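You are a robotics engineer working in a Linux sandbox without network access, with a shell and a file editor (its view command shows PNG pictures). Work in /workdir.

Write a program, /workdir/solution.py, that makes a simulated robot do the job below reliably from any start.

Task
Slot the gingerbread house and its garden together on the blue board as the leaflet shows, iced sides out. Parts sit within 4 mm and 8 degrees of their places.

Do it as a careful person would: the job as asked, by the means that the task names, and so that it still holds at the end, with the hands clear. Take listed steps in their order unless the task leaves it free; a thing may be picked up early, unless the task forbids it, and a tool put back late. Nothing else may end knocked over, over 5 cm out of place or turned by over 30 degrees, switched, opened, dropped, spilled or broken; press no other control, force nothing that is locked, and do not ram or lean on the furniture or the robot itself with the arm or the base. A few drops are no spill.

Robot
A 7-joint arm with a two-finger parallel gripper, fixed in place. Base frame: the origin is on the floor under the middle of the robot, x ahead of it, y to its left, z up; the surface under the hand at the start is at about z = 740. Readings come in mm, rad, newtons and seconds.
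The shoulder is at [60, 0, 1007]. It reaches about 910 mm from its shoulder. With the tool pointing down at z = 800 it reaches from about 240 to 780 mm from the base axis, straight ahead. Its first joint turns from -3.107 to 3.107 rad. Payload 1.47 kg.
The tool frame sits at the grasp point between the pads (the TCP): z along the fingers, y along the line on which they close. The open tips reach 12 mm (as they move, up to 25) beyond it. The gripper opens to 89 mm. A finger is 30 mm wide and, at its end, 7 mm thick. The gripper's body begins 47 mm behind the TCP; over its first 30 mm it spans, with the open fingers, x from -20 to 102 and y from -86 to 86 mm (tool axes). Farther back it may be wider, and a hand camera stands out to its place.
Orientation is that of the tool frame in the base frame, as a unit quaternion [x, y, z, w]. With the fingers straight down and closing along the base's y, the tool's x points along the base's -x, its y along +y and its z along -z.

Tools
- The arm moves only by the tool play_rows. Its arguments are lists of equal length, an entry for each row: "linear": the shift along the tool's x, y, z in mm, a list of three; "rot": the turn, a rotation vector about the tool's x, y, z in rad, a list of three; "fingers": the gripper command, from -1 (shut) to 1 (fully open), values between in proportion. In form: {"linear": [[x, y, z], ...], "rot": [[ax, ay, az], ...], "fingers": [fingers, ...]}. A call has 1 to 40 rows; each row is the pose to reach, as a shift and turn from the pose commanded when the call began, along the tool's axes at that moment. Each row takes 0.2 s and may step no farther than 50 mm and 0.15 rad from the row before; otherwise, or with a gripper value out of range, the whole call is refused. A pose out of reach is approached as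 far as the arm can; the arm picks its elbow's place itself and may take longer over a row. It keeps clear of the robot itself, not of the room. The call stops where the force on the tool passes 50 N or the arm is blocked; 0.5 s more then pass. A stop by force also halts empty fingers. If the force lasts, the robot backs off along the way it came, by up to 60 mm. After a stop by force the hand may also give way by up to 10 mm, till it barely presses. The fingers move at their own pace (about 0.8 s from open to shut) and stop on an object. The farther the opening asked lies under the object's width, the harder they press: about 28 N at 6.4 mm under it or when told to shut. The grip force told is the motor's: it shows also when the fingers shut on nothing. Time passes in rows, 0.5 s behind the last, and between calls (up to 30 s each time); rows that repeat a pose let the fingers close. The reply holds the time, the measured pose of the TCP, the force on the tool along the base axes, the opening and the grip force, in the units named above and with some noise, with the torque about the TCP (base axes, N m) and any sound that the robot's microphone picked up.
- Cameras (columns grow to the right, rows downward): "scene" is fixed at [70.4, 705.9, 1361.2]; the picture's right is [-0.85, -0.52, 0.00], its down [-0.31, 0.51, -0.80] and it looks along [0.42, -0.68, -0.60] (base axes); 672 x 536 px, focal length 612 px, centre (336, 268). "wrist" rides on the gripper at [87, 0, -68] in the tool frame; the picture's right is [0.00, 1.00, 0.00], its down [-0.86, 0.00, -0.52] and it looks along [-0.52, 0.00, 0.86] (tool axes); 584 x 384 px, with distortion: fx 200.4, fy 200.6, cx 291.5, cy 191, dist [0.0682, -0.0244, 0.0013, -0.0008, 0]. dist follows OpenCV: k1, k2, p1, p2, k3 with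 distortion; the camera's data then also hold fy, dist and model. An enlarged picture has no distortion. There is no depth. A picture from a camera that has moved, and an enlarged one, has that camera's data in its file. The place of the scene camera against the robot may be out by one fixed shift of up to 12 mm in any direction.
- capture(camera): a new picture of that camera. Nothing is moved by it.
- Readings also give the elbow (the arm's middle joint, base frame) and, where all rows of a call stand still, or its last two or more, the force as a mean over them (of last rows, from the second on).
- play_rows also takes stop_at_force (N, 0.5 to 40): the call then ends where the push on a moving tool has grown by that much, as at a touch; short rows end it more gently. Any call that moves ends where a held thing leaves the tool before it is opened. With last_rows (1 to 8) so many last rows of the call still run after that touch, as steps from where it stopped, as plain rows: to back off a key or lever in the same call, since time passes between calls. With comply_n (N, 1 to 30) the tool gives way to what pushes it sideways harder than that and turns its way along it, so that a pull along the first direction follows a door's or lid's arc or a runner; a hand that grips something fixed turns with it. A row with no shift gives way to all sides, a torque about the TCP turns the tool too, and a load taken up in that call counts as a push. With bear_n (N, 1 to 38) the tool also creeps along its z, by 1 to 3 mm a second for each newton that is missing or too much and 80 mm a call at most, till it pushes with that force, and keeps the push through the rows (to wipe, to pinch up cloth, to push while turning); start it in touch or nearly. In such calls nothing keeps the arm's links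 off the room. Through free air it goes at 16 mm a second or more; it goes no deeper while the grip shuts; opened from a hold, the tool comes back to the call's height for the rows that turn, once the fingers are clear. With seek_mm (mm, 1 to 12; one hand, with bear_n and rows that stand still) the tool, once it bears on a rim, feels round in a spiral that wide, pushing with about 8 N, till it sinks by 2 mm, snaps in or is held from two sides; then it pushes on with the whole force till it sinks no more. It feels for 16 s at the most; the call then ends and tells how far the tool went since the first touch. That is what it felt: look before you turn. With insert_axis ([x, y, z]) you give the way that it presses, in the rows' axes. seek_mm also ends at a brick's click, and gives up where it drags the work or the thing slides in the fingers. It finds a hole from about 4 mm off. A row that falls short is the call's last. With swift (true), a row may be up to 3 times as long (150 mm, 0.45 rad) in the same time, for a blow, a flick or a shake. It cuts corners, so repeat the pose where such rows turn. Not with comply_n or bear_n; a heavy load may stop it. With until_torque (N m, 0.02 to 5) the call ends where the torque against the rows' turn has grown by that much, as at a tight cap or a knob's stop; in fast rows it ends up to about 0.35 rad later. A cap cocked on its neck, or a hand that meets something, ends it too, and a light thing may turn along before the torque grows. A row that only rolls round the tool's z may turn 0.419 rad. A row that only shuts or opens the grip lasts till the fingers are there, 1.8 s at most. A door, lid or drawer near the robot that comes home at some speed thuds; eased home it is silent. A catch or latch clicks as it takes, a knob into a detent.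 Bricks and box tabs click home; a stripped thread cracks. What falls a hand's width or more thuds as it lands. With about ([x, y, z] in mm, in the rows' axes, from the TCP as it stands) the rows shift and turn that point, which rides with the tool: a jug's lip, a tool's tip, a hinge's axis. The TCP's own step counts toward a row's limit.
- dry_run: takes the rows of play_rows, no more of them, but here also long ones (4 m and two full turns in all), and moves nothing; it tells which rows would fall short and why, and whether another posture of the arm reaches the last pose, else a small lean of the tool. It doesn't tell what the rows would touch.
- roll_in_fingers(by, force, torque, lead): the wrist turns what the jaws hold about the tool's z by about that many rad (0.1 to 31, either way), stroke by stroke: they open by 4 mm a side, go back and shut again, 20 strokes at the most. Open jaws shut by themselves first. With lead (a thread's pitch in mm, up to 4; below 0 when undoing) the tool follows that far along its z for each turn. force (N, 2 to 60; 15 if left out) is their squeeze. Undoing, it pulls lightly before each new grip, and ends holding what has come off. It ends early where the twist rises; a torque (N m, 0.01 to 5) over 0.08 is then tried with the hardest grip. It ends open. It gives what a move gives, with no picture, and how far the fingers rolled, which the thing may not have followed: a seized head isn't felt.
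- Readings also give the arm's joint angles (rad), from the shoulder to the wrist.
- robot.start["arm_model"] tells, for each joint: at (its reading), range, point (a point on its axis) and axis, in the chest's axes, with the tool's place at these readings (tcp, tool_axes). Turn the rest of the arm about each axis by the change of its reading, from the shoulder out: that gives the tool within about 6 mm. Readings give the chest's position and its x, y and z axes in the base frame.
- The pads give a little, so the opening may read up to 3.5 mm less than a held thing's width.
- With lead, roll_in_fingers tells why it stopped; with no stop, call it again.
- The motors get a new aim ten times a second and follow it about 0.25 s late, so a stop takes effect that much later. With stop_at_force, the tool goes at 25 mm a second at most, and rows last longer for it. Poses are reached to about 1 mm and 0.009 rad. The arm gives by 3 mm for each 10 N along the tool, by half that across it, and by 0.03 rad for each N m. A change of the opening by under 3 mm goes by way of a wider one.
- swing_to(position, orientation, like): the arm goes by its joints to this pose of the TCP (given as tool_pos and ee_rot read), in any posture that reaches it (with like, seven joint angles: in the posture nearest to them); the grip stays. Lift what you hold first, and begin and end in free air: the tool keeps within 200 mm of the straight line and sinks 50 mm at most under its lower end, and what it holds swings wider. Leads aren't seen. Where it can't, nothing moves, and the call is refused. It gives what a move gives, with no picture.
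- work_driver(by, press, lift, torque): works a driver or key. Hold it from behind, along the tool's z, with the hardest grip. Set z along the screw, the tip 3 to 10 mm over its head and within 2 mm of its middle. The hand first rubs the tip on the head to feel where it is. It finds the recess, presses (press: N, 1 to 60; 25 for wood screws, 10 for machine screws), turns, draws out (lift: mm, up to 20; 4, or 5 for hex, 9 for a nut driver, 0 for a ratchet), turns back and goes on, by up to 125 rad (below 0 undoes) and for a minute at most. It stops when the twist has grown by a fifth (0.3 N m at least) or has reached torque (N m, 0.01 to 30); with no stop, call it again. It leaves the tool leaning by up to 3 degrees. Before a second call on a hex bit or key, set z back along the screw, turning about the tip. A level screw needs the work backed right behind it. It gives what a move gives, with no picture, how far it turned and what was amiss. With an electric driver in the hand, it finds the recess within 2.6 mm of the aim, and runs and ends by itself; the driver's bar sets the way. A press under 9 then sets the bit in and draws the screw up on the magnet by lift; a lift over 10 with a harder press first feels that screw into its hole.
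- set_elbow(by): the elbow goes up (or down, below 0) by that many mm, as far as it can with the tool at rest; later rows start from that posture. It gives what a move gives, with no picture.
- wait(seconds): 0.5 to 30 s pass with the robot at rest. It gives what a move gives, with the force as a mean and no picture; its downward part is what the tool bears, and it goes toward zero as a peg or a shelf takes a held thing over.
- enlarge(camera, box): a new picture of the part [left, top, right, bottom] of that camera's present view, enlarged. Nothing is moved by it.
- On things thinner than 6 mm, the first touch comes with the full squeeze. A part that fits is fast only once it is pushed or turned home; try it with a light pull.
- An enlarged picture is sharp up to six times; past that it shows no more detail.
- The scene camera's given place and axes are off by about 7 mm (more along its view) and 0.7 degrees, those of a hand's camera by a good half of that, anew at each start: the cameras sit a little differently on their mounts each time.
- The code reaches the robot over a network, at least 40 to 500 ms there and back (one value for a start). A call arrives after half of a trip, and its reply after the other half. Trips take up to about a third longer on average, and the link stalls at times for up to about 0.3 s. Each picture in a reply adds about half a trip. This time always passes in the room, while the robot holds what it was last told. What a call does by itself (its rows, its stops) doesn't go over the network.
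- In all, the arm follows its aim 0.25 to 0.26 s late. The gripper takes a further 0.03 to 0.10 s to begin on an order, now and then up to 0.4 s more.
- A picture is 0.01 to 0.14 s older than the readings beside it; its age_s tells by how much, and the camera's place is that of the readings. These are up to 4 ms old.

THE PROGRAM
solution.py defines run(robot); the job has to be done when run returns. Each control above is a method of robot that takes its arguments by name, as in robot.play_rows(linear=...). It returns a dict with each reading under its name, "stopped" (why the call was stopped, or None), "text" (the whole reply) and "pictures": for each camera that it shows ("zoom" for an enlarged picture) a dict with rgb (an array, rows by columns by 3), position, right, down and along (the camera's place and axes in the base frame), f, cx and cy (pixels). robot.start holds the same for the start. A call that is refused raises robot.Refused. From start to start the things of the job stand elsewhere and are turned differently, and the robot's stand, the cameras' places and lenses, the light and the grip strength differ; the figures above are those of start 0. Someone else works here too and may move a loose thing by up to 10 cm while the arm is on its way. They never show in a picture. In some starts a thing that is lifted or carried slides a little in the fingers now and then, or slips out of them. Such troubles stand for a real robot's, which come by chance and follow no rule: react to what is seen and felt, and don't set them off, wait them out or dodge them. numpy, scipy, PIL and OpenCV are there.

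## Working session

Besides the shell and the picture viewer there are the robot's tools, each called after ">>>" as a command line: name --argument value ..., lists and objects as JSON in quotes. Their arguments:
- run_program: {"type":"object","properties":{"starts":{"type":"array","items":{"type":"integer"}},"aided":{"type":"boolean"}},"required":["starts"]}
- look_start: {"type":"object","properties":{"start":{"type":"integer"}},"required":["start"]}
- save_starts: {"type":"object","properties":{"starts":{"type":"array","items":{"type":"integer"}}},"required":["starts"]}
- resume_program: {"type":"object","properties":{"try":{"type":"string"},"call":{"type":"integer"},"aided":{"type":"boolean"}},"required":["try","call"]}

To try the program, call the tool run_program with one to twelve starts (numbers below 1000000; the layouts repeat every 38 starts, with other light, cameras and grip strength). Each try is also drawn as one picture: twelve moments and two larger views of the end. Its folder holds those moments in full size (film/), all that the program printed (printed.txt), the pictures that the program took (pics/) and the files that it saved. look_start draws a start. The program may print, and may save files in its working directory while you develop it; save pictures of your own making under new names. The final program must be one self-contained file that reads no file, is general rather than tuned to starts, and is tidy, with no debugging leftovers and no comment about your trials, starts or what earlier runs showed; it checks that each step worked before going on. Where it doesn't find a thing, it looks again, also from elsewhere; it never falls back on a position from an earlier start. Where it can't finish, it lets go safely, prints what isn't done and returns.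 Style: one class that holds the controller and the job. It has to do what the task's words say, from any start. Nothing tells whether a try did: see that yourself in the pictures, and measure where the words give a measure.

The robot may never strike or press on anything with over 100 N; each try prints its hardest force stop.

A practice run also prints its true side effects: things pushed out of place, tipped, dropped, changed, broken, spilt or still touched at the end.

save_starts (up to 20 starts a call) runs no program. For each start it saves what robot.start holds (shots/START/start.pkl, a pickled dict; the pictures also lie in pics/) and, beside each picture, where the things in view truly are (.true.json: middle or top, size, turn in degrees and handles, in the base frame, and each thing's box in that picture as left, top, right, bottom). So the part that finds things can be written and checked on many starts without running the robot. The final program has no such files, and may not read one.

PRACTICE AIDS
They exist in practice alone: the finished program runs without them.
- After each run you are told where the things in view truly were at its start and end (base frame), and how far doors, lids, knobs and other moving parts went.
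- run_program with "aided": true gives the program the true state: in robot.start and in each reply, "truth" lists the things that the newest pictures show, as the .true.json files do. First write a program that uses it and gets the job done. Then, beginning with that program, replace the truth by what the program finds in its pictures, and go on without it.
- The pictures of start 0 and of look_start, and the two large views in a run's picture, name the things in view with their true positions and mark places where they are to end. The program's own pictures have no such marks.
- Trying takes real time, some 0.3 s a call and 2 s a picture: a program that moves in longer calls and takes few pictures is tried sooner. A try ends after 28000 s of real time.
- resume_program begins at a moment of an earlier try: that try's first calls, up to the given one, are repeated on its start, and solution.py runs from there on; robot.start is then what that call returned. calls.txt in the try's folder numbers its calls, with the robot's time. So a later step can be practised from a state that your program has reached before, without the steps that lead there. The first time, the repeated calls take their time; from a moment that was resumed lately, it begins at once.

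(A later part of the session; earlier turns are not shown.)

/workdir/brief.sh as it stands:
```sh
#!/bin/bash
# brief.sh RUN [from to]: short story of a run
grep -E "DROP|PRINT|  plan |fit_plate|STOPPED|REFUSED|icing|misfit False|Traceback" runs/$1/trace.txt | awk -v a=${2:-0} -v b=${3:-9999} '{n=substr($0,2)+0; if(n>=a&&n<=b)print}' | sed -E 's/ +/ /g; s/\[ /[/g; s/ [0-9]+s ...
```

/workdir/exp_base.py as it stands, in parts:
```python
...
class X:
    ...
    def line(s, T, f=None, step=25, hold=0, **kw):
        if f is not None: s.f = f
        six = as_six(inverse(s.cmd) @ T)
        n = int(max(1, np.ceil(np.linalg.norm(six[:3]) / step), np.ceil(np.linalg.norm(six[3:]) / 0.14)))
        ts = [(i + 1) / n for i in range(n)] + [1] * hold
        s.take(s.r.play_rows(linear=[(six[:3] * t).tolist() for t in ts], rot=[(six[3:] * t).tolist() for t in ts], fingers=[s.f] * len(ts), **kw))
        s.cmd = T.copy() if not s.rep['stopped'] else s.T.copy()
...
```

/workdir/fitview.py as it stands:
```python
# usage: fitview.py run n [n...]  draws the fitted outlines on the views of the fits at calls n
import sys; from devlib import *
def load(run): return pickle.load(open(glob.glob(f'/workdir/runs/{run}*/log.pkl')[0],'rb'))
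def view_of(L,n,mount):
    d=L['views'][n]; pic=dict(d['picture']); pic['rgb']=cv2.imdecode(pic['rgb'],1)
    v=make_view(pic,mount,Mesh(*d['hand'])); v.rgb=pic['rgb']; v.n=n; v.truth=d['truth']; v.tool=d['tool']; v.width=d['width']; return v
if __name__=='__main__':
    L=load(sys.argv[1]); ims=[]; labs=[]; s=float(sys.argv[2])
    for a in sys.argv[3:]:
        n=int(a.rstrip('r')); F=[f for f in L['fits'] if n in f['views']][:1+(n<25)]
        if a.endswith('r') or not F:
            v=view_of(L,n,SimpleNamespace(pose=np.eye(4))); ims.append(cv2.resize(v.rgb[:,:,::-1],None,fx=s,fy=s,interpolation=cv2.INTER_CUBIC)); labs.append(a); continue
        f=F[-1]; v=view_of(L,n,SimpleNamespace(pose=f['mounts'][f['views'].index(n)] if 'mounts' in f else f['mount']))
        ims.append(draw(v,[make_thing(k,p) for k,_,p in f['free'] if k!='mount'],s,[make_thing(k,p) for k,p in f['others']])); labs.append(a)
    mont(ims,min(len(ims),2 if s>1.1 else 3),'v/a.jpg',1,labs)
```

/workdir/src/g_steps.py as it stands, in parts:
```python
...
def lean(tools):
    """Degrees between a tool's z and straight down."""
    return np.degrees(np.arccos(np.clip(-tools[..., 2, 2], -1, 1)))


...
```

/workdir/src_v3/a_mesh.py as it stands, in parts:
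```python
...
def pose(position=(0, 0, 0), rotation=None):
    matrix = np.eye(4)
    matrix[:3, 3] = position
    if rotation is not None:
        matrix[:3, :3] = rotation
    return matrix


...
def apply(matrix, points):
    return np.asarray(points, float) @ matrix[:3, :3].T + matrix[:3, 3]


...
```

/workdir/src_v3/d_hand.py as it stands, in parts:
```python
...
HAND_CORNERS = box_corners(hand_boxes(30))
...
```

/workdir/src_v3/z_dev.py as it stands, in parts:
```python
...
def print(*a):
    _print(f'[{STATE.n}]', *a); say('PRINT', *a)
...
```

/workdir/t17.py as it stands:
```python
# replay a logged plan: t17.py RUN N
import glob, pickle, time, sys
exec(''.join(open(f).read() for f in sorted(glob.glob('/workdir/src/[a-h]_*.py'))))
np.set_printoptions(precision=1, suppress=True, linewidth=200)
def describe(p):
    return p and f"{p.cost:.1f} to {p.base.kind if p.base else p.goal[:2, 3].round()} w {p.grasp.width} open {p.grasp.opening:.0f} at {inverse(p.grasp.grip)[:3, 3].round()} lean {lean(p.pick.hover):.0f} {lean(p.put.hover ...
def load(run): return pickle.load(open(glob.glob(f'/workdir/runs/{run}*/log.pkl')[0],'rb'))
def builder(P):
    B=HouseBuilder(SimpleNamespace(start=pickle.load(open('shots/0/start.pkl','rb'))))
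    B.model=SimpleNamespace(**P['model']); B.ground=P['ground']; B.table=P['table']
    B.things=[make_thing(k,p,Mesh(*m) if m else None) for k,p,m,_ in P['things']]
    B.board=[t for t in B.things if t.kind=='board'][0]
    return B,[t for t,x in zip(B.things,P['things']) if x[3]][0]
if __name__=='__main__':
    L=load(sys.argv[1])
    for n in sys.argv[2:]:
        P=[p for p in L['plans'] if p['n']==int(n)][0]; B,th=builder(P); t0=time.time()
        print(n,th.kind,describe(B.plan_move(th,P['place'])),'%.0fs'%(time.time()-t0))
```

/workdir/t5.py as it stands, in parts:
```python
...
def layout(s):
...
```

```bash
cd /workdir; cat t16.py; sed -n 1,60p t5.py | head -70
```

```text
# offline: parts lying flat at random free spots -> how many legs?
from t5 import *
def describe(p):
    return p and f"{p.cost:.1f} to {p.base.kind if p.base else p.goal[:2, 3].round()} w {p.grasp.width} at {inverse(p.grasp.grip)[:3, 3].round()} lean {lean(p.pick.hover):.0f} {lean(p.put.hover):.0f}"
rng=np.random.default_rng(int(sys.argv[1]))
for s in map(int,sys.argv[2:]):
    start=pickle.load(open(f'shots/{s}/start.pkl','rb'))
    B=HouseBuilder(SimpleNamespace(start=start)); B.things=layout(s); B.board=[t for t in B.things if t.kind=='board'][0]
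    B.ground=[p for t in B.things for p in apply(t.pose,t.mesh.edges[:,0])[:,:2].tolist()]
    done=[]
    for step,(kind,place) in enumerate(STEPS):
        c=[t for t in B.things if t.kind==kind and not any(t is d for d in done)]
        if not c: continue
        th=c[0]; P=B.board.pose@place
        if kind!='lollipop' and step not in (1,3,7):
            tree=cKDTree(B.obstacles(th)[:,:2])
            for _ in range(300):
                a=rng.random(); xy=a*th.pose[:2,3]+(1-a)*P[:2,3]+rng.normal(size=2)*60
                R=shift(*xy,740)@turn('z',rng.random()*360)@rests(kind)[0]
                if kind=='roof':
                    R=R@[turn('y',212),turn('x',201)][rng.integers(2)]; R=shift(z=740-apply(R,th.mesh.edges[:,0])[:,2].min())@R
                if tree.query(B.skin(make_thing(kind,R))[:,:2])[0].min()>3: break
            th.pose=R; t1=time.time(); p=B.plan_move(th,place)
            print(s,kind,xy.round(),describe(p),'%.0fs'%(time.time()-t1),flush=True)
        th.pose=P; done.append(th)
import glob, pickle, time, sys, json
exec(''.join(open(f).read() for f in sorted(glob.glob('/workdir/src/[a-h]_*.py'))))
np.set_printoptions(precision=1, suppress=True, linewidth=200)
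NAMES={'house board':'board','gingerbread side wall':'wall','gingerbread gable':'gable','gingerbread roof panel':'roof','striped lollipop':'lollipop','chimney ridge':'ridge','biscuit door':'door','gingerbread fence':'fence','short tree half':'short tree','tall tree half':'tall tree'}
def layout(s):
    T={}
    for f in glob.glob(f'shots/{s}/pics/*.true.json'):
        d=json.load(open(f)); d=d if isinstance(d,list) else d.get('things',d)
        for x in d: T[(x['name'],tuple(x['centre']))]=x
    things=[]
    for x in T.values():
        k=NAMES.get(x['name']); c=x['centre']; R=turn('z',x['yaw'])
        if x['name']=='biscuit rack': k='wall rack' if x['size'][2]<24 else 'garden rack'
        if k is None: continue
        if k=='lollipop': P=shift(*c)@R@turn('x',x['tilt'])@shift(z=22.5)
        else: P=shift(c[0],c[1],{'board':752,'roof':740}.get(k,750))@R
        things.append(make_thing(k,P))
    for rk in SLOTS:
        if not any(t.kind==rk for t in things):
            for kind,x,y,_ in SLOTS[rk][::-1]:
                c=[t for t in things if t.kind==kind]
                if len(c)==sum(q[0]==kind for q in SLOTS[rk]):
                    t=max(c,key=lambda t:t.pose[:3,3]@t.pose[:3,1]); things.append(make_thing(rk,t.pose@shift(-x,-y))); break
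    racks=[t for t in things if t.kind in SLOTS]
    things=[t for t in things if t.kind in ('board','roof','lollipop',*SLOTS)]+[p for r in racks for p in rack_parts(r)]
    return things
if __name__=='__main__':
  for s in map(int,sys.argv[1:]):
    start=pickle.load(open(f'shots/{s}/start.pkl','rb'))
    B=HouseBuilder(SimpleNamespace(start=start)); B.things=layout(s); B.board=[t for t in B.things if t.kind=='board'][0]
    B.ground=[p for t in B.things for p in apply(t.pose,t.mesh.edges[:,0])[:,:2].tolist()]
    out=[]; done=[]; t0=time.time()
    for kind,place in STEPS:
        c=[t for t in B.things if t.kind==kind and not any(t is d for d in done)]
        if not c: out.append(kind[:4]+':?'); continue
        P=B.board.pose@place; th=c[0]
        t1=time.time(); p=B.plan_step(th,place); tag=''
        if not p and kind in('roof','lollipop'):
            p=B.plan_stopover(th,place); tag='STOP%s'%(p.goal[:2,3].round() if p else '')
        if kind in ('lollipop','gable') or not p: out.append(kind[:4]+tag+(':%.1f(%d,%d)'%(p.cost,lean(p.pick.hover),lean(p.put.hover)) if p else ':NONE%s%s'%(th.pose[:3,3].round(),th.pose[:3,2]))+'%.0fs'%(time.time()-t1))
        th.pose=P; done.append(th)
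    print(s,B.board.pose[:2,3],round(heading(B.board.pose)),' '.join(out),'%.0fs'%(time.time()-t0),flush=True)
```

>>> run_program --starts '[12,13,14,16]' --aided true

```text
start 12: the program ran to its end; ended at 730 s after 438 calls; force stops 0; side effects: none; picture: runs/028_start12/film.png
truly, at the start (base frame, mm): house board middle [542.0, -14.0, 754.0], turned -95.0 degrees; gingerbread side wall middle [527.0, 231.0, 784.0], turned -92.0 degrees; gingerbread gable middle [644.0, 227.0, 800.0], turned -92.0 degrees; gingerbread roof panel middle [586.0, 406.0, 753.0], turned 175.0 degrees; striped lollipop middle [738.0, -52.0, 748.0], turned 150.0 degrees; gingerbread side wall middle [584.0, 229.0, 784.0], turned -92.0 degrees; gingerbread gable middle [705.0, 224.0, 800.0], turned -92.0 degrees; gingerbread roof panel middle [485.0, -441.0, 753.0], turned -8.0 degrees; striped lollipop middle [717.0, -347.0, 753.0], turned 38.0 degrees; chimney ridge middle [582.0, -273.0, 784.0], turned -90.0 degrees; biscuit door middle [525.0, -220.0, 775.0], turned -90.0 degrees; gingerbread fence middle [526.0, -303.0, 770.0], turned -90.0 degrees; short tree half middle [642.0, -233.0, 780.0], turned -90.0 degrees; tall tree half middle [643.0, -313.0, 792.0], turned -90.0 degrees; biscuit rack middle [615.0, -273.0, 753.0], turned -90.0 degrees; biscuit rack middle [617.0, 228.0, 751.0], turned -92.0 degrees
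truly, at the end (base frame, mm): house board middle [542.0, -14.0, 754.0], turned -95.0 degrees; gingerbread side wall middle [571.0, 54.0, 786.0], turned 175.0 degrees; gingerbread gable middle [527.0, 18.0, 802.0], turned -95.0 degrees; gingerbread roof panel middle [572.0, 60.0, 840.0], turned -95.0 degrees; striped lollipop middle [738.0, -52.0, 748.0], turned 150.0 degrees; gingerbread side wall middle [563.0, -26.0, 786.0], turned -5.0 degrees; gingerbread gable middle [607.0, 11.0, 802.0], turned 85.0 degrees; gingerbread roof panel middle [563.0, -32.0, 840.0], turned -95.0 degrees; striped lollipop middle [474.0, -486.0, 748.0], turned -137.0 degrees; chimney ridge middle [568.0, 14.0, 866.0], turned 175.0 degrees; biscuit door middle [519.0, 18.0, 777.0], turned -96.0 degrees; gingerbread fence middle [526.0, -304.0, 770.0], turned -90.0 degrees; short tree half middle [569.0, -103.0, 782.0], turned 85.0 degrees; tall tree half middle [570.0, -102.0, 794.0], turned 175.0 degrees; biscuit rack middle [616.0, -273.0, 753.0], turned -90.0 degrees
[346] Part 11: the arm didn't get to where it should
[368] Part 11: the arm didn't get to where it should
[369] Part 11: a move was stopped: stopped in row 1: the arm was blocked (hand on something outside); the commanded pose is now the measured one
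[391] Part 11: the arm didn't get to where it should
[392] Part 11: a move was stopped: stopped in row 1: the arm was blocked (hand on something outside); the commanded pose is now the measured one
[414] Part 11: the arm didn't get to where it should
[437] Part 11: the arm didn't get to where it should
[438] Part 11: a move was stopped: stopped in row 1: the arm was blocked (hand on something outside); the commanded pose is now the measured one
[438] Not in place: lollipop, lollipop, fence

start 13: the program ran to its end; ended at 847 s after 498 calls; force stops 0; side effects: none; picture: runs/028_start13/film.png
truly, at the start (base frame, mm): house board middle [525.0, -89.0, 754.0], turned -98.0 degrees; gingerbread side wall middle [462.0, 145.0, 784.0], turned -90.0 degrees; gingerbread gable middle [579.0, 145.0, 800.0], turned -90.0 degrees; gingerbread roof panel middle [465.0, 343.0, 753.0], turned 147.0 degrees; striped lollipop middle [729.0, -413.0, 748.0], turned 65.0 degrees; gingerbread side wall middle [519.0, 145.0, 784.0], turned -90.0 degrees; gingerbread gable middle [640.0, 145.0, 800.0], turned -90.0 degrees; gingerbread roof panel middle [617.0, -519.0, 753.0], turned -176.0 degrees; striped lollipop middle [391.0, -280.0, 748.0], turned -84.0 degrees; chimney ridge middle [526.0, -366.0, 784.0], turned -90.0 degrees; biscuit door middle [469.0, -312.0, 775.0], turned -90.0 degrees; gingerbread fence middle [468.0, -395.0, 770.0], turned -90.0 degrees; short tree half middle [586.0, -326.0, 780.0], turned -90.0 degrees; tall tree half middle [585.0, -406.0, 792.0], turned -90.0 degrees; biscuit rack middle [559.0, -366.0, 753.0], turned -90.0 degrees
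truly, at the end (base frame, mm): house board middle [525.0, -89.0, 754.0], turned -98.0 degrees; gingerbread side wall middle [557.0, -22.0, 786.0], turned 172.0 degrees; gingerbread gable middle [512.0, -56.0, 802.0], turned -98.0 degrees; gingerbread roof panel middle [544.0, -107.0, 840.0], turned -98.0 degrees; striped lollipop middle [455.0, -86.0, 786.0], turned 139.0 degrees; gingerbread side wall middle [546.0, -101.0, 786.0], turned -8.0 degrees; gingerbread gable middle [591.0, -67.0, 802.0], turned 82.0 degrees; gingerbread roof panel middle [557.0, -16.0, 840.0], turned -98.0 degrees; striped lollipop middle [466.0, -14.0, 786.0], turned 115.0 degrees; chimney ridge middle [551.0, -61.0, 866.0], turned 172.0 degrees; biscuit door middle [503.0, -55.0, 777.0], turned -98.0 degrees; gingerbread fence middle [450.0, -155.0, 772.0], turned -98.0 degrees; short tree half middle [548.0, -179.0, 782.0], turned 83.0 degrees; tall tree half middle [548.0, -178.0, 794.0], turned -7.0 degrees; biscuit rack middle [552.0, 145.0, 751.0], turned -90.0 degrees; leaflet middle [841.0, -131.0, 873.0], turned -92.0 degrees
[181] Part 6: the ridge doesn't show in the fingers as it should
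[232] Part 7: the roof isn't where it was
[498] The house and its garden stand.

start 14: the program ran to its end; ended at 768 s after 405 calls; force stops 0; side effects: none; picture: runs/028_start14/film.png
truly, at the start (base frame, mm): house board middle [622.0, 58.0, 754.0], turned 2.0 degrees; gingerbread side wall middle [602.0, 284.0, 784.0], turned -73.0 degrees; gingerbread gable middle [713.0, 319.0, 800.0], turned -73.0 degrees; gingerbread roof panel middle [502.0, 340.0, 753.0], turned 4.0 degrees; striped lollipop middle [393.0, -190.0, 748.0], turned 88.0 degrees; gingerbread side wall middle [656.0, 301.0, 784.0], turned -73.0 degrees; gingerbread gable middle [772.0, 337.0, 800.0], turned -73.0 degrees; gingerbread roof panel middle [529.0, -361.0, 753.0], turned 130.0 degrees; striped lollipop middle [370.0, -67.0, 748.0], turned -39.0 degrees; chimney ridge middle [509.0, -139.0, 784.0], turned -92.0 degrees; biscuit door middle [454.0, -84.0, 775.0], turned -92.0 degrees; gingerbread fence middle [451.0, -167.0, 770.0], turned -92.0 degrees; short tree half middle [571.0, -102.0, 780.0], turned -92.0 degrees; tall tree half middle [568.0, -181.0, 792.0], turned -92.0 degrees; biscuit rack middle [542.0, -141.0, 753.0], turned -92.0 degrees
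truly, at the end (base frame, mm): house board middle [622.0, 58.0, 754.0], turned 2.0 degrees; gingerbread side wall middle [551.0, 77.0, 786.0], turned -88.0 degrees; gingerbread gable middle [593.0, 38.0, 802.0], turned 2.0 degrees; gingerbread roof panel middle [638.0, 80.0, 840.0], turned -178.0 degrees; striped lollipop middle [559.0, -13.0, 786.0], turned -131.0 degrees; gingerbread side wall middle [631.0, 79.0, 786.0], turned 92.0 degrees; gingerbread gable middle [590.0, 119.0, 802.0], turned -178.0 degrees; gingerbread roof panel middle [545.0, 78.0, 840.0], turned -178.0 degrees; striped lollipop middle [629.0, -10.0, 786.0], turned -93.0 degrees; chimney ridge middle [592.0, 79.0, 866.0], turned 92.0 degrees; biscuit door middle [592.0, 30.0, 777.0], turned 2.0 degrees; gingerbread fence middle [700.0, -5.0, 772.0], turned 2.0 degrees; short tree half middle [706.0, 95.0, 782.0], turned -178.0 degrees; tall tree half middle [706.0, 95.0, 794.0], turned 91.0 degrees; biscuit rack middle [542.0, -140.0, 753.0], turned -92.0 degrees; leaflet middle [947.0, 116.0, 873.0], turned -91.0 degrees
[402] The house and its garden stand.

start 16: the program ran to its end; ended at 769 s after 446 calls; force stops 0; side effects: none; picture: runs/028_start16/film.png
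truly, at the start (base frame, mm): house board middle [588.0, 4.0, 754.0], turned -87.0 degrees; gingerbread side wall middle [460.0, 284.0, 784.0], turned -104.0 degrees; gingerbread gable middle [574.0, 256.0, 800.0], turned -104.0 degrees; gingerbread roof panel middle [665.0, 418.0, 753.0], turned 89.0 degrees; striped lollipop middle [769.0, -248.0, 748.0], turned 16.0 degrees; gingerbread side wall middle [515.0, 271.0, 784.0], turned -104.0 degrees; gingerbread gable middle [633.0, 242.0, 800.0], turned -104.0 degrees; gingerbread roof panel middle [528.0, -452.0, 753.0], turned 8.0 degrees; striped lollipop middle [779.0, -43.0, 748.0], turned 29.0 degrees; chimney ridge middle [599.0, -260.0, 784.0], turned -102.0 degrees; biscuit door middle [554.0, -196.0, 775.0], turned -102.0 degrees; gingerbread fence middle [536.0, -277.0, 770.0], turned -102.0 degrees; short tree half middle [666.0, -234.0, 780.0], turned -102.0 degrees; tall tree half middle [649.0, -312.0, 792.0], turned -102.0 degrees; biscuit rack middle [631.0, -267.0, 753.0], turned -102.0 degrees; biscuit rack middle [547.0, 263.0, 751.0], turned -104.0 degrees
truly, at the end (base frame, mm): house board middle [588.0, 4.0, 754.0], turned -87.0 degrees; gingerbread side wall middle [606.0, 75.0, 786.0], turned -177.0 degrees; gingerbread gable middle [568.0, 34.0, 802.0], turned -87.0 degrees; gingerbread roof panel middle [606.0, 82.0, 840.0], turned 93.0 degrees; striped lollipop middle [521.0, -6.0, 786.0], turned 154.0 degrees; gingerbread side wall middle [610.0, -5.0, 786.0], turned 3.0 degrees; gingerbread gable middle [648.0, 38.0, 802.0], turned 93.0 degrees; gingerbread roof panel middle [611.0, -10.0, 840.0], turned -87.0 degrees; striped lollipop middle [517.0, 66.0, 786.0], turned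 124.0 degrees; chimney ridge middle [608.0, 36.0, 866.0], turned -177.0 degrees; biscuit door middle [560.0, 32.0, 777.0], turned -87.0 degrees; gingerbread fence middle [527.0, -76.0, 772.0], turned -87.0 degrees; short tree half middle [628.0, -80.0, 782.0], turned 93.0 degrees; tall tree half middle [628.0, -80.0, 794.0], turned 3.0 degrees; biscuit rack middle [547.0, 263.0, 751.0], turned -104.0 degrees; biscuit rack middle [631.0, -267.0, 753.0], turned -102.0 degrees
[446] The house and its garden stand.
```

```bash
cd /workdir; ./brief.sh 028_start12 300 440 | head -40; awk '{n=substr($0,2)+0; if(n>=325&&n<=350)print}' runs/028_start12/trace.txt | cut -c1-220; cat runs/028_start12/printed.txt | tail -5
```

```text
[310] plan 3.8 to [458. -466.] w 22.8 open 33 back 0.0 at [-21. -0. 0.] lean 24 17
[346] PRINT Part 11: the arm didn't get to where it should
[368] PRINT Part 11: the arm didn't get to where it should
[369] STOPPED: the arm was blocked (hand on something outside) | [462.0, -544.7, 947.6] [0.3, 0.1, 0.0] 88.8
[369] PRINT Part 11: a move was stopped: the arm was blocked (hand on something outside)
[391] PRINT Part 11: the arm didn't get to where it should
[392] STOPPED: the arm was blocked (hand on something outside) | [468.3, -546.9, 948.7] [-0.2, -0.2, 0.1] 88.8
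[392] PRINT Part 11: a move was stopped: the arm was blocked (hand on something outside)
[414] PRINT Part 11: the arm didn't get to where it should
[437] PRINT Part 11: the arm didn't get to where it should
[438] STOPPED: the arm was blocked (hand on something outside) | [462.6, -545.5, 947.6] [-0.4, 1.7, -0.3] 88.8
[438] PRINT Part 11: a move was stopped: the arm was blocked (hand on something outside)
[438] PRINT Not in place: lollipop, lollipop, fence
[330   584s]         fit lollipop moved [11.48  5.12  0.61] [-12.85  11.63  -4.43] sup 0.46/0.60 truth-fit [ 1.6 -3.6 -3.6]
[339   593s]    search lollipop
[346   604s]     !! search RuntimeError("the arm didn't get to where it should")
[346   604s]    !! track_down RuntimeError("the arm didn't get to where it should")
[346   604s]   !! inspect RuntimeError("the arm didn't get to where it should")
[346   604s]  !! do_step RuntimeError("the arm didn't get to where it should")
[346   604s] PRINT Part 11: the arm didn't get to where it should
[346   604s] track_down lollipop
[346   604s]  examine lollipop
[392] Part 11: a move was stopped: stopped in row 1: the arm was blocked (hand on something outside); the commanded pose is now the measured one
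[414] Part 11: the arm didn't get to where it should
[437] Part 11: the arm didn't get to where it should
[438] Part 11: a move was stopped: stopped in row 1: the arm was blocked (hand on something outside); the commanded pose is now the measured one
[438] Not in place: lollipop, lollipop, fence
```

View /workdir/runs/028_start12/film.png

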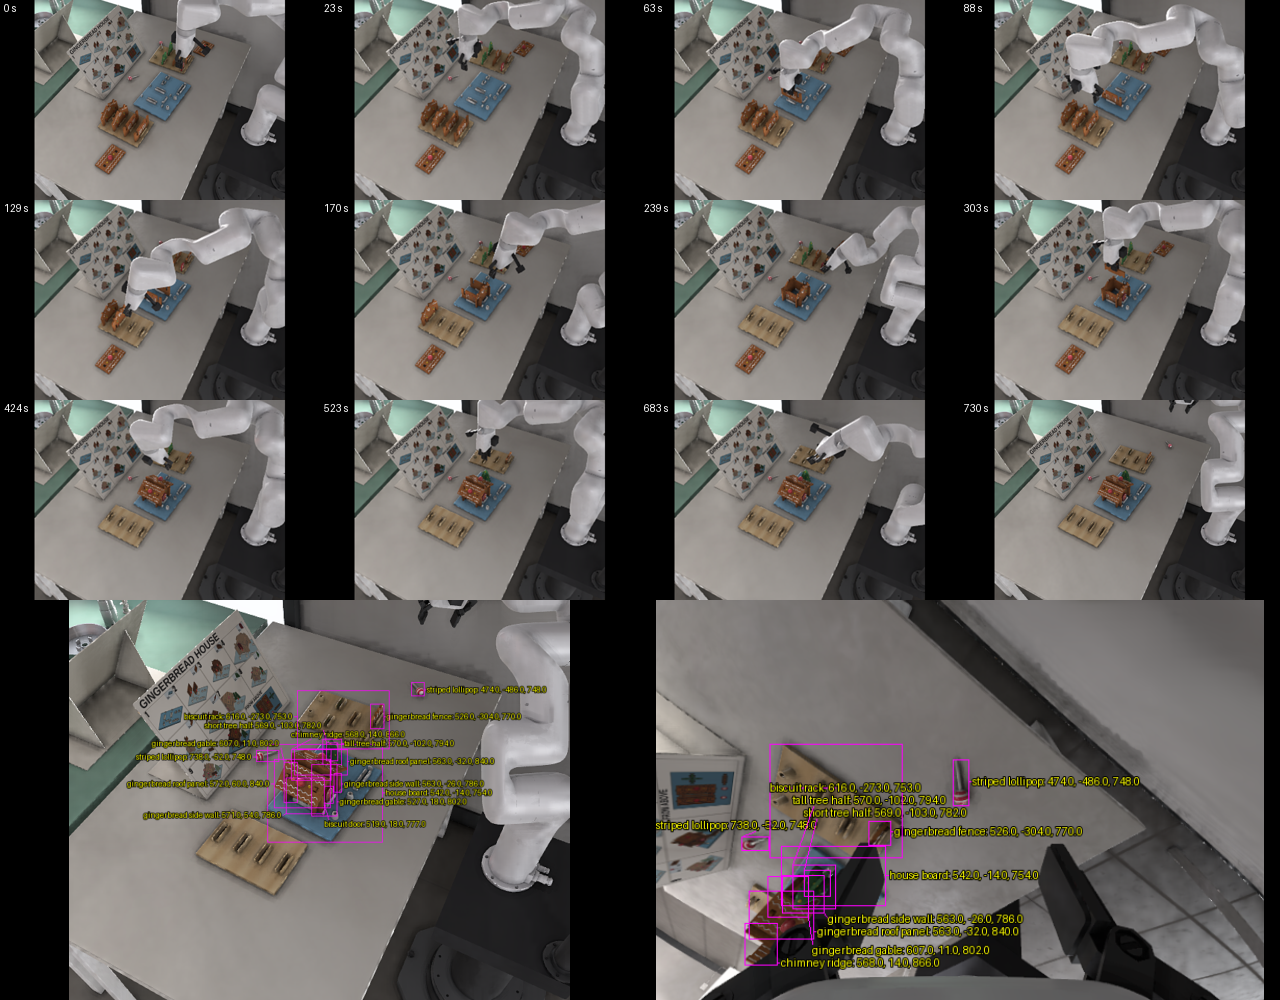

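```bash
cd /workdir; cat > t21.py <<'E'
from t17 import *
L=load(sys.argv[1]); a,b=int(sys.argv[2]),int(sys.argv[3]); name=sys.argv[4] if len(sys.argv)>4 else None
for c in L['calls']:
    if a<=c['n']<=b:
        r=c['reply']; s=''
        if 'tool_pos' in r:
            T=pose(r['tool_pos'],Rotation.from_quat(r['ee_rot']).as_matrix()); P=apply(T,HAND_CORNERS)
            s=f"{T[:3,3]} lean {lean(T):.0f} y {P[:,1].min():.0f} {P[:,1].max():.0f} F {r['ft_force']} w {r['grip_width']} {r['gripper_force']} {r['stopped'] or ''}"
        t=[(x['centre'],x.get('yaw'),x.get('tilt')) for x in r.get('truth') or [] if name and name in x['name']]
        print(c['n'],round(r.get('time',0)),c['name'],s[:170],t or '')
E
python t21.py 028_start12 318 347 lolli; ./brief.sh 028_start13 170 260;  awk '{n=substr($0,2)+0; if(n>=174&&n<=183)print}' runs/028_start13/trace.txt | cut -c1-200
```

```text
318 558 play_rows [ 732.9 -365.7  953.1] lean 24 y -406 -210 F [0.9, -0.2, 0.1] w 22.9 27.4  [([738.0, -52.0, 748.0], 150.0, 81), ([718.0, -347.0, 932.0], 38.0, 93)]
319 562 swing_to [ 457.4 -455.6  952.1] lean 17 y -568 -405 F [-0.1, 0.7, 0.6] w 22.9 27.2  [([738.0, -52.0, 748.0], 150.0, 81), ([474.0, -476.0, 935.0], -136.0, 100)]
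320 564 play_rows [ 459.4 -459.2  835.2] lean 17 y -571 -408 F [0.1, 0.3, 0.6] w 22.9 27.0  [([738.0, -52.0, 748.0], 150.0, 81), ([477.0, -480.0, 818.0], -136.0, 101)]
321 568 play_rows [ 456.2 -462.2  775. ] lean 17 y -574 -412 F [0.0, 0.4, 0.7] w 22.9 26.8  [([738.0, -52.0, 748.0], 150.0, 81), ([473.0, -482.0, 758.0], -136.0, 101)]
322 569 play_rows [ 456.2 -462.3  775.1] lean 17 y -574 -412 F [0.0, 0.1, -0.2] w 33.4 0.1  [([738.0, -52.0, 748.0], 150.0, 81), ([474.0, -486.0, 748.0], -137.0, 80)]
323 572 play_rows [ 456.7 -455.   950.7] lean 17 y -567 -404 F [-0.5, 0.2, -1.0] w 33.4 0.0  [([738.0, -52.0, 748.0], 150.0, 81), ([474.0, -486.0, 748.0], -137.0, 80)]
324 574 play_rows [ 457.1 -455.1  951.8] lean 17 y -567 -404 F [-0.4, 0.3, 0.3] w 88.8 0.1  [([738.0, -52.0, 748.0], 150.0, 81), ([474.0, -486.0, 748.0], -137.0, 80)]
325 577 swing_to [ 445.8 -515.4  947.9] lean 8 y -603 -437 F [-0.2, 0.5, 0.3] w 88.8 0.1  [([738.0, -52.0, 748.0], 150.0, 81), ([474.0, -486.0, 748.0], -137.0, 80)]
326 578 wait [ 445.8 -515.6  948.4] lean 8 y -603 -437 F [0.3, -0.7, -0.2] w 88.8 0.0  [([738.0, -52.0, 748.0], 150.0, 81), ([474.0, -486.0, 748.0], -137.0, 80)]
327 0 enlarge  [([738.0, -52.0, 748.0], 150.0, 81), ([474.0, -486.0, 748.0], -137.0, 80)]
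328 582 swing_to [ 501.4 -448.7  948.9] lean 7 y -526 -361 F [0.5, -0.3, 0.0] w 88.8 0.2  [([738.0, -52.0, 748.0], 150.0, 81), ([474.0, -486.0, 748.0], -137.0, 80)]
329 584 wait [ 501.3 -448.8  948.8] lean 7 y -526 -361 F [0.9, 0.0, -0.2] w 88.8 0.1  [([738.0, -52.0, 748.0], 150.0, 81), ([474.0, -486.0, 748.0], -137.0, 80)]
330 0 enlarge  [([738.0, -52.0, 748.0], 150.0, 81), ([474.0, -486.0, 748.0], -137.0, 80)]
331 586 swing_to [ 394.6 -242.7 1071.5] lean 43 y -289 -67 F [-0.1, -0.4, -0.2] w 88.8 0.2  [([738.0, -52.0, 748.0], 150.0, 81), ([474.0, -486.0, 748.0], -137.0, 80)]
332 588 wait [ 394.7 -243.3 1071.7] lean 43 y -289 -68 F [1.0, -0.4, 0.1] w 88.8 0.1  [([738.0, -52.0, 748.0], 150.0, 81), ([474.0, -486.0, 748.0], -137.0, 80)]
333 0 enlarge  [([738.0, -52.0, 748.0], 150.0, 81), ([474.0, -486.0, 748.0], -137.0, 80)]
334 589 swing_to [ 473.5    0.6 1071.4] lean 43 y -66 67 F [0.1, 0.1, 0.3] w 88.8 0.1  [([738.0, -52.0, 748.0], 150.0, 81), ([474.0, -486.0, 748.0], -137.0, 80)]
335 590 wait [ 473.4    0.2 1071.5] lean 43 y -66 66 F [0.7, 0.5, 0.2] w 88.8 0.0  [([738.0, -52.0, 748.0], 150.0, 81), ([474.0, -486.0, 748.0], -137.0, 80)]
336 0 enlarge  [([738.0, -52.0, 748.0], 150.0, 81), ([474.0, -486.0, 748.0], -137.0, 80)]
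337 592 swing_to [ 394.8  243.2 1072.2] lean 43 y 68 289 F [-0.7, 0.3, -0.6] w 88.8 0.1  [([738.0, -52.0, 748.0], 150.0, 81), ([474.0, -486.0, 748.0], -137.0, 80)]
338 593 wait [ 394.8  243.2 1072.2] lean 43 y 67 289 F [0.1, 0.1, 0.4] w 88.8 0.0  [([738.0, -52.0, 748.0], 150.0, 81), ([474.0, -486.0, 748.0], -137.0, 80)]
339 0 enlarge  [([738.0, -52.0, 748.0], 150.0, 81), ([474.0, -486.0, 748.0], -137.0, 80)]
340 597 swing_to [ 456.2 -380.4  948.7] lean 6 y -434 -260 F [-0.1, -0.4, -0.3] w 88.8 0.1  [([738.0, -52.0, 748.0], 150.0, 81), ([474.0, -486.0, 748.0], -137.0, 80)]
341 598 wait [ 456.4 -380.1  948.8] lean 6 y -434 -260 F [-0.1, -0.2, 0.0] w 88.8 0.0  [([738.0, -52.0, 748.0], 150.0, 81), ([474.0, -486.0, 748.0], -137.0, 80)]
342 0 enlarge  [([738.0, -52.0, 748.0], 150.0, 81), ([474.0, -486.0, 748.0], -137.0, 80)]
343 602 swing_to [ 557.  -460.   950.2] lean 11 y -521 -351 F [-0.1, 0.3, -0.5] w 88.8 0.0  [([738.0, -52.0, 748.0], 150.0, 81), ([474.0, -486.0, 748.0], -137.0, 80)]
344 603 wait [ 556.8 -460.2  950.3] lean 11 y -521 -352 F [-0.1, 0.0, 0.3] w 88.8 0.1  [([738.0, -52.0, 748.0], 150.0, 81), ([474.0, -486.0, 748.0], -137.0, 80)]
345 0 enlarge  [([738.0, -52.0, 748.0], 150.0, 81), ([474.0, -486.0, 748.0], -137.0, 80)]
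346 604 swing_to [ 472.1 -544.2  948.2] lean 14 y -662 -493 F [19.5, 38.4, -3.4] w 88.8 0.0  [([738.0, -52.0, 748.0], 150.0, 81), ([474.0, -486.0, 748.0], -137.0, 80)]
347 606 swing_to [ 446.4 -520.3  947.9] lean 7 y -621 -423 F [0.6, -1.0, -0.3] w 88.8 0.1  [([738.0, -52.0, 748.0], 150.0, 81), ([474.0, -486.0, 748.0], -137.0, 80)]
[181] PRINT Part 6: the ridge doesn't show in the fingers as it should
[197] plan 0.0 to board w 7 open 21 back 0.0 at [-0. -0. 52.] lean 0 0
[227] plan 1.7 to board w 21 open 33 back 0.0 at [-0. 0. 40.] lean 24 13
[232] PRINT Part 7: the roof isn't where it was
[174   305s]   line_up board
[177   306s]        slide -0.5 truth-fit [ 0.2  0.1 -0.9]
[177   306s]        fit board moved [-0.14 -0.   -0.02] [ 0.01  0.01 -0.03] sup 0.96/0.94 at [525. -89. 753.]
[177   306s]        fit ridge moved [-0.09  0.12 -0.08] [ 0.2  -0.04 -0.  ] sup 0.89/0.56 truth-fit [ 0.1  0.1 -0.9]
[177   306s]        fit gable moved [-0.11 -0.06 -0.03] [-0.13  0.09  0.04] sup 0.99/0.98 truth-fit [-0.3  0.  -0.4]
[177   306s]        fit gable moved [0.23 0.18 0.02] [ 0.05  0.05 -0.12] sup 0.98/0.92 truth-fit [-0.2 -0.1 -0.5]
[177   306s]        fit mount moved [-0.03  0.01 -0.03] [-0.   -0.   -0.01] sup 0.00/0.00 
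[178   309s]   line_up board
[181   310s]        slide 0.4 truth-fit [-0.2 -0.3 -1.2]
[181   310s]        fit board moved [ 0.23 -0.2   0.03] [ 0.01 -0.01 -0.01] sup 0.95/0.94 at [525. -89. 753.]
[181   310s]        fit ridge moved [0.21 0.15 0.03] [ 0.08 -0.    0.01] sup 0.88/0.27 truth-fit [-0.  -0.3 -1.2]
[181   310s]        fit gable moved [ 0.14 -0.26 -0.01] [ 0.01  0.03 -0.  ] sup 1.00/1.00 truth-fit [ 0.   0.2 -0.4]
[181   310s]        fit gable moved [-0.31  0.24  0.03] [0.07 0.01 0.08] sup 0.95/0.94 truth-fit [-0.   0.2 -0.5]
[181   310s]        fit mount moved [ 0.03  0.01 -0.04] [ 0.    0.01 -0.  ] sup 0.00/0.00 
[181   310s]    !! line_up RuntimeError("the ridge doesn't show in the fingers as it should")
[181   310s]   !! slot_in RuntimeError("the ridge doesn't show in the fingers as it should")
[181   310s]  !! do_step RuntimeError("the ridge doesn't show in the fingers as it should")
[181   310s] PRINT Part 6: the ridge doesn't show in the fingers as it should
[181   310s] put_back 
[182   312s]  slot_in 
[183   316s]   line_up garden rack
```

```bash
cd /workdir; awk '{n=substr($0,2)+0; if(n>=300&&n<=331)print}' runs/028_start12/trace.txt | cut -c1-200; python fitview.py 028_start12 1 330; cp v/a.jpg v/b.jpg; python fitview.py 028_start13 1 181; python - <<'E'
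import cv2,numpy as np
a,b=cv2.imread('/workdir/v/a.jpg'),cv2.imread('/workdir/v/b.jpg'); w=max(a.shape[1],b.shape[1])
cv2.imwrite('/workdir/v/a.jpg',np.vstack([np.pad(x,((0,0),(0,w-x.shape[1]),(0,0))) for x in (b,a)]))
E
awk '{n=substr($0,2)+0; if(n>=222&&n<=245)print}' runs/028_start13/trace.txt | cut -c1-200
```

```text
[304   528s]       slide -0.2 truth-fit [-0.4  0.5 -0.2]
[304   528s]       fit board moved [-0.43  0.41 -0.08] [ 0. -0.  0.] sup 0.97/0.97 at [542. -14. 752.]
[304   528s]       fit tall tree moved [-0.35 -0.29 -0.38] [-0.14  0.1  -0.24] sup 1.00/1.00 truth-fit [-0.7  0.3  0.1]
[304   528s]       fit short tree moved [ 0.35 -0.17  0.01] [ 0.33  0.12 -0.3 ] sup 0.97/0.96 truth-fit [-0.9 -0.4  0.6]
[304   528s]       fit mount moved [-0.16  0.01 -0.01] [-0.   -0.01  0.01] sup 0.00/0.00 
[304   528s]    misfit True [1.6  0.38]
[304   528s] do_step 10
[304   528s]  inspect lollipop
[304   528s]   examine lollipop
[310   539s]        fit lollipop moved [0.51 0.22 0.69] [-1.17  0.3  -1.12] sup 0.94/0.93 truth-fit [-0.6 -0.5 -0.1]
[310   539s]  plan_move lollipop
[310   539s]    plan 3.8 to [ 458. -466.] w 22.8 open 33 back 0.0 at [-21.  -0.   0.] lean 24 17
[310   539s]  pick lollipop
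[315   550s]       fit lollipop moved [0.05 0.15 0.02] [-0.22 -0.01 -0.98] sup 0.93/0.94 truth-fit [-0.6 -0.5 -0.1]
[316   554s]       follow {'stop_at_force': 5} True err [-0.04 -0.57  0.33] F [0.3, 0.1, -0.3] w 32.6 0.0
[317   555s]       follow {} True err [-0.04 -0.57  0.63] F [0.5, 0.2, 0.3] w 22.9 26.7
[318   558s]  lay_down 
[321   568s]       follow {'stop_at_force': 3} True err [-0.04 -0.17 -0.05] F [0.0, 0.4, 0.7] w 22.9 26.8
[321   568s]   let_go 
[323   572s]  inspect lollipop
[323   572s]   track_down lollipop
[323   572s]    examine lollipop
[330   584s]         fit lollipop moved [11.48  5.12  0.61] [-12.85  11.63  -4.43] sup 0.46/0.60 truth-fit [ 1.6 -3.6 -3.6]
[227   390s]        fit roof moved [-1.93  1.63 -2.11] [ 0.04 -0.07 -0.18] sup 0.96/0.97 truth-fit [-0.4  0.4  0. ]
[227   390s]  plan_move roof
[227   390s]    plan 1.7 to board w 21 open 33 back 0.0 at [-0.  0. 40.] lean 24 13
[227   390s]  pick roof
[232   396s]       fit roof moved [-0.    0.   -0.01] [-0.    0.02  0.  ] sup 0.66/0.02 truth-fit [-66.4 -72.6   0. ]
[232   396s]   !! pick RuntimeError("the roof isn't where it was")
[232   396s]  !! do_step RuntimeError("the roof isn't where it was")
[232   396s] PRINT Part 7: the roof isn't where it was
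[233   398s] track_down roof
[233   398s]  examine roof
[240   408s]       fit roof moved [-1.33  2.15  0.42] [ 0.29 -0.73 -0.95] sup 0.04/0.05 truth-fit [-68.1 -70.6  -0.4]
```

View /workdir/v/a.jpg

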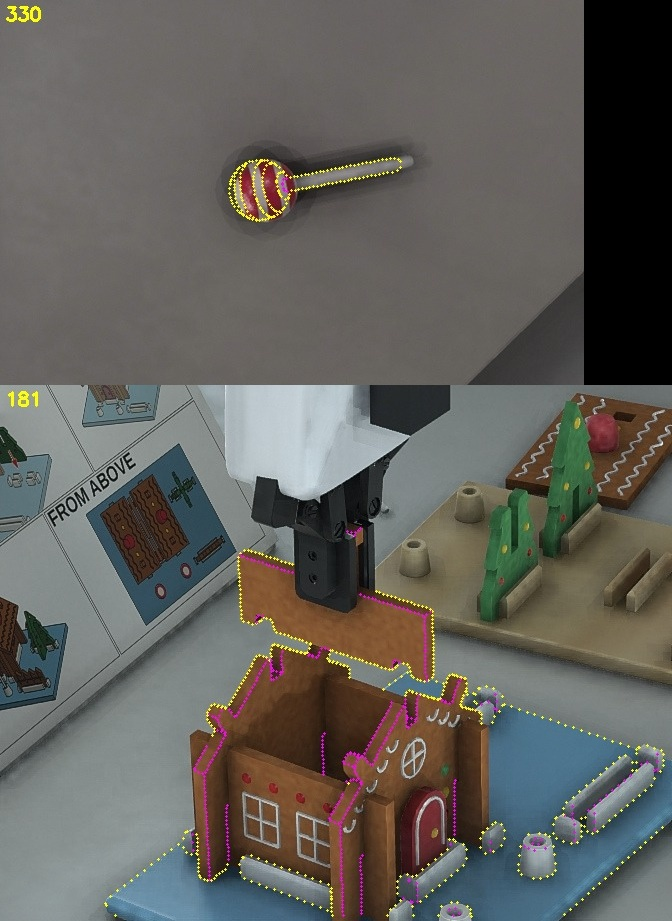

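```bash
cd /workdir; python - <<'E'
import cv2,glob,numpy as np,json
from t5 import layout, apply
ims=[]
for s in range(38):
    f=glob.glob(f'shots/{s}/pics/*scene.png')[0]; im=cv2.resize(cv2.imread(f),(252,201),interpolation=cv2.INTER_AREA)
    ys=np.concatenate([apply(t.pose,t.mesh.edges[:,0])[:,1] for t in layout(s)])
    cv2.putText(im,f'{s} {ys.min():.0f} {ys.max():.0f}',(2,14),0,0.5,(0,255,255),1); ims.append(im)
ims+=[ims[0]*0]*4
cv2.imwrite('v/a.jpg',np.vstack([np.hstack(ims[i:i+7]) for i in range(0,42,7)]),[cv2.IMWRITE_JPEG_QUALITY,90])
E
```

```text
(no output)
```

View /workdir/v/a.jpg

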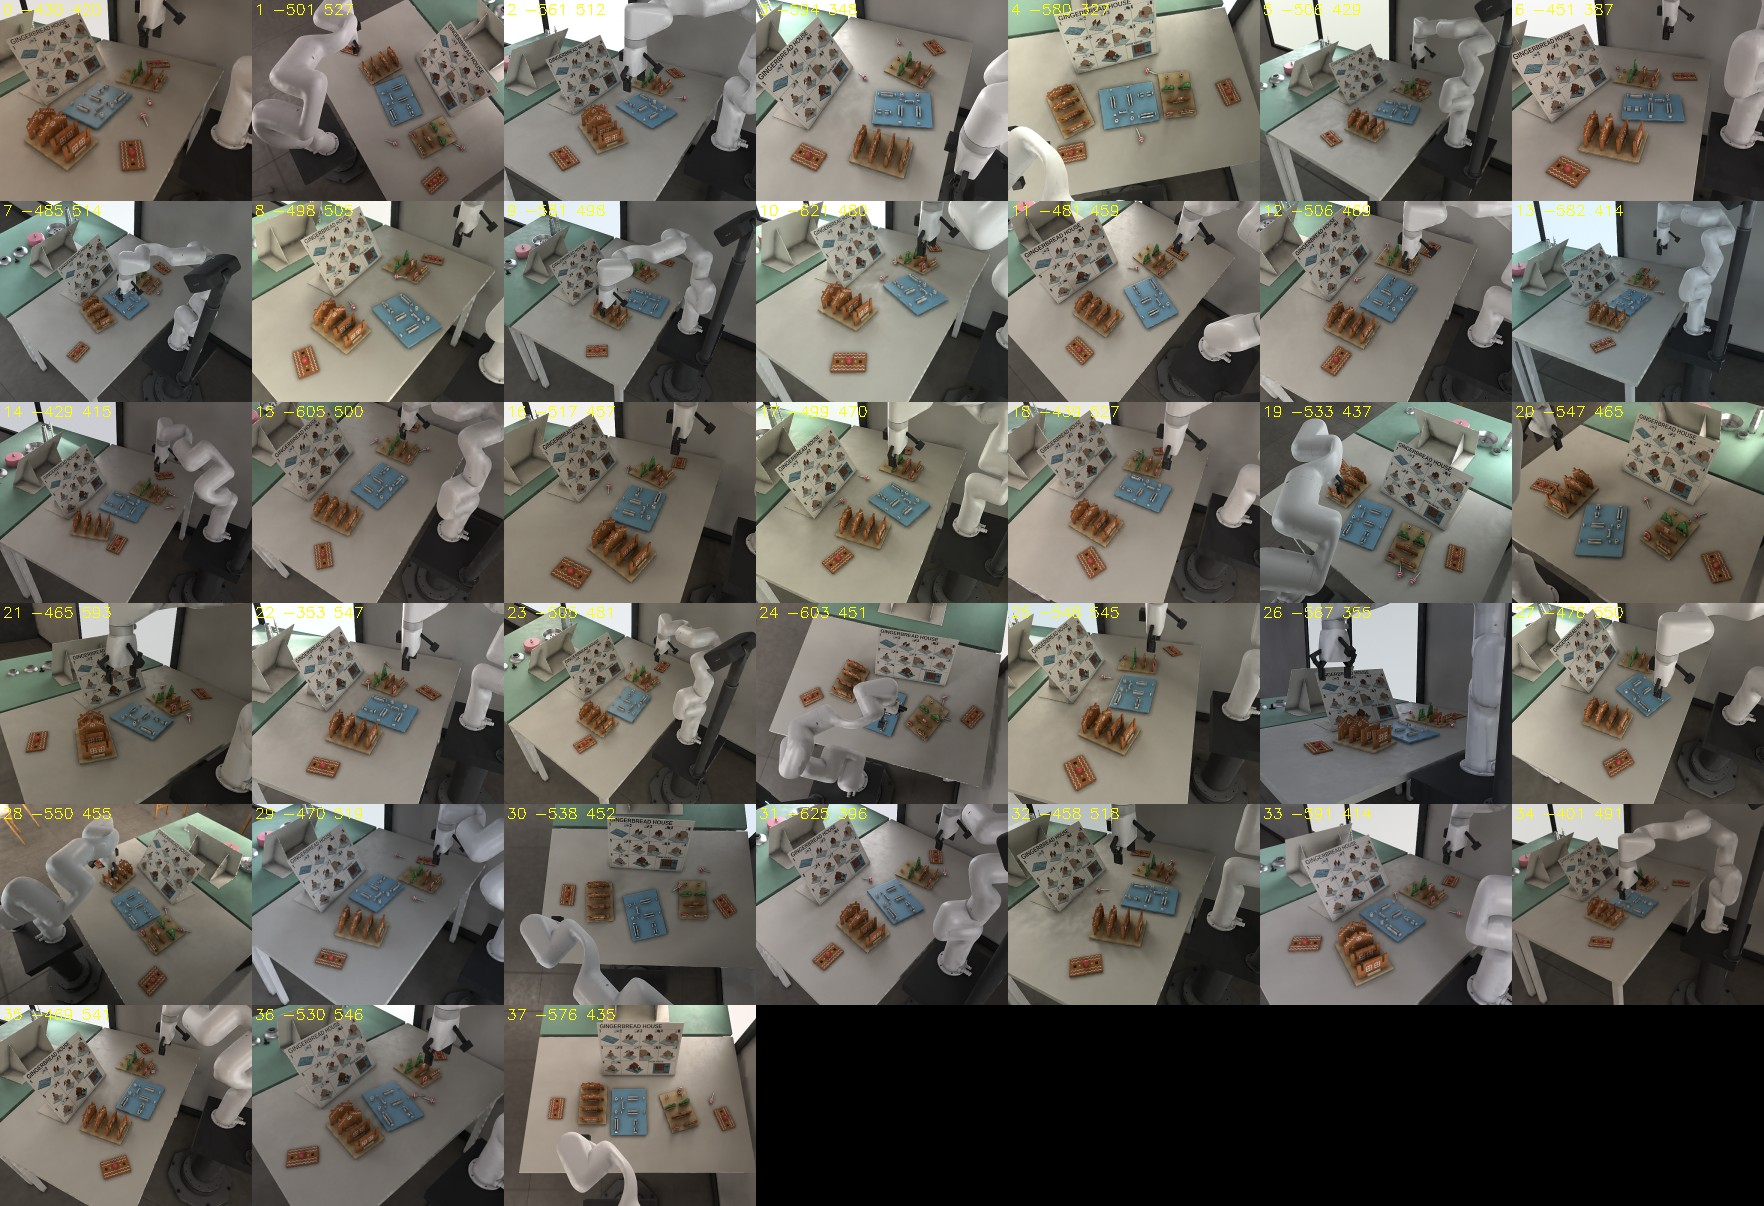

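```bash
cd /workdir; python - <<'E'
import cv2,glob,numpy as np,json
from t5 import layout, apply
for s in range(38):
    L=[]
    for f in glob.glob(f'shots/{s}/pics/*.true.json'):
        d=json.load(open(f)); d=d if isinstance(d,list) else d.get('things',d)
        L+=[(x['centre'],x['yaw']) for x in d if 'leaflet' in x['name']]
    ys=np.concatenate([apply(t.pose,t.mesh.edges[:,0])[:,1] for t in layout(s)])
    print(s,L[:1],round(ys.min()),round(ys.max()),end=' | ')
E
python - <<'E'
import pickle
L=pickle.load(open('/workdir/runs/028_start12/log.pkl','rb'))
print({str((x['centre'],x['yaw'])) for c in L['calls'] for x in c['reply'].get('truth') or [] if 'leaflet' in x['name']}, {x['name'] for c in L['calls'] for x in c['reply'].get('truth') or []})
E
```

```text
0 [] -430 420 | 1 [] -501 527 | 2 [] -561 512 | 3 [] -594 348 | 4 [] -580 327 | 5 [] -506 429 | 6 [] -451 387 | 7 [] -485 514 | 8 [] -498 505 | 9 [] -581 498 | 10 [] -621 480 | 11 [] -481 459 | 12 [] -506 469 | 13 [] -582 414 | 14 [] -429 415 | 15 [] -605 500 | 16 [] -517 457 | 17 [] -499 470 | 18 [] -439 527 | 19 [] -533 437 | 20 [] -547 465 | 21 [] -465 593 | 22 [] -353 547 | 23 [] -505 481 | 24 [] -603 451 | 25 [] -548 545 | 26 [] -567 355 | 27 [] -476 550 | 28 [([856.0, -33.0, 873.0], -95.0)] -550 455 | 29 [] -470 519 | 30 [] -538 452 | 31 [] -625 396 | 32 [] -458 518 | 33 [] -591 414 | 34 [] -401 491 | 35 [] -469 541 | 36 [] -530 546 | 37 [] -576 435 | {'([889.0, -62.0, 873.0], -92.0)'} {'gingerbread fence', 'house board', 'gingerbread roof panel', 'biscuit door', 'striped lollipop', 'leaflet', 'biscuit rack', 'short tree half', 'tall tree half', 'chimney ridge', 'gingerbread side wall', 'gingerbread gable'}
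```

```bash
cd /workdir; python - <<'E'
import cv2,glob,numpy as np,pickle
ims=[]
for s in (12,10,31,15,24,3,33,9,4,13,37,26,2,28,25,20):
    p=pickle.load(open(f'shots/{s}/start.pkl','rb'))['pictures']['scene']
    X,Y=np.mgrid[900:200:-3,-400:-900:-2.5]
    P=np.stack([X,Y,np.full_like(X,740.)],-1)-p['position']
    d=P@np.array(p['along']); u=p['cx']+p['f']*(P@np.array(p['right']))/d; v=p['cy']+p['f']*(P@np.array(p['down']))/d
    im=cv2.remap(p['rgb'][...,::-1].copy(),u.astype('f4'),v.astype('f4'),1); im=cv2.convertScaleAbs(im,alpha=1.5)
    for y in (500,600,700,800): cv2.line(im,(int((y-400)/2.5),215),(int((y-400)/2.5),234),(0,255,255)); cv2.putText(im,str(y),(int((y-400)/2.5)-12,212),0,0.35,(0,255,255))
    cv2.putText(im,str(s),(2,14),0,0.5,(0,255,255),1); ims.append(im)
cv2.imwrite('v/a.jpg',np.vstack([np.hstack(ims[i:i+8]) for i in (0,8)]),[cv2.IMWRITE_JPEG_QUALITY,90])
E
```

```text
(no output)
```

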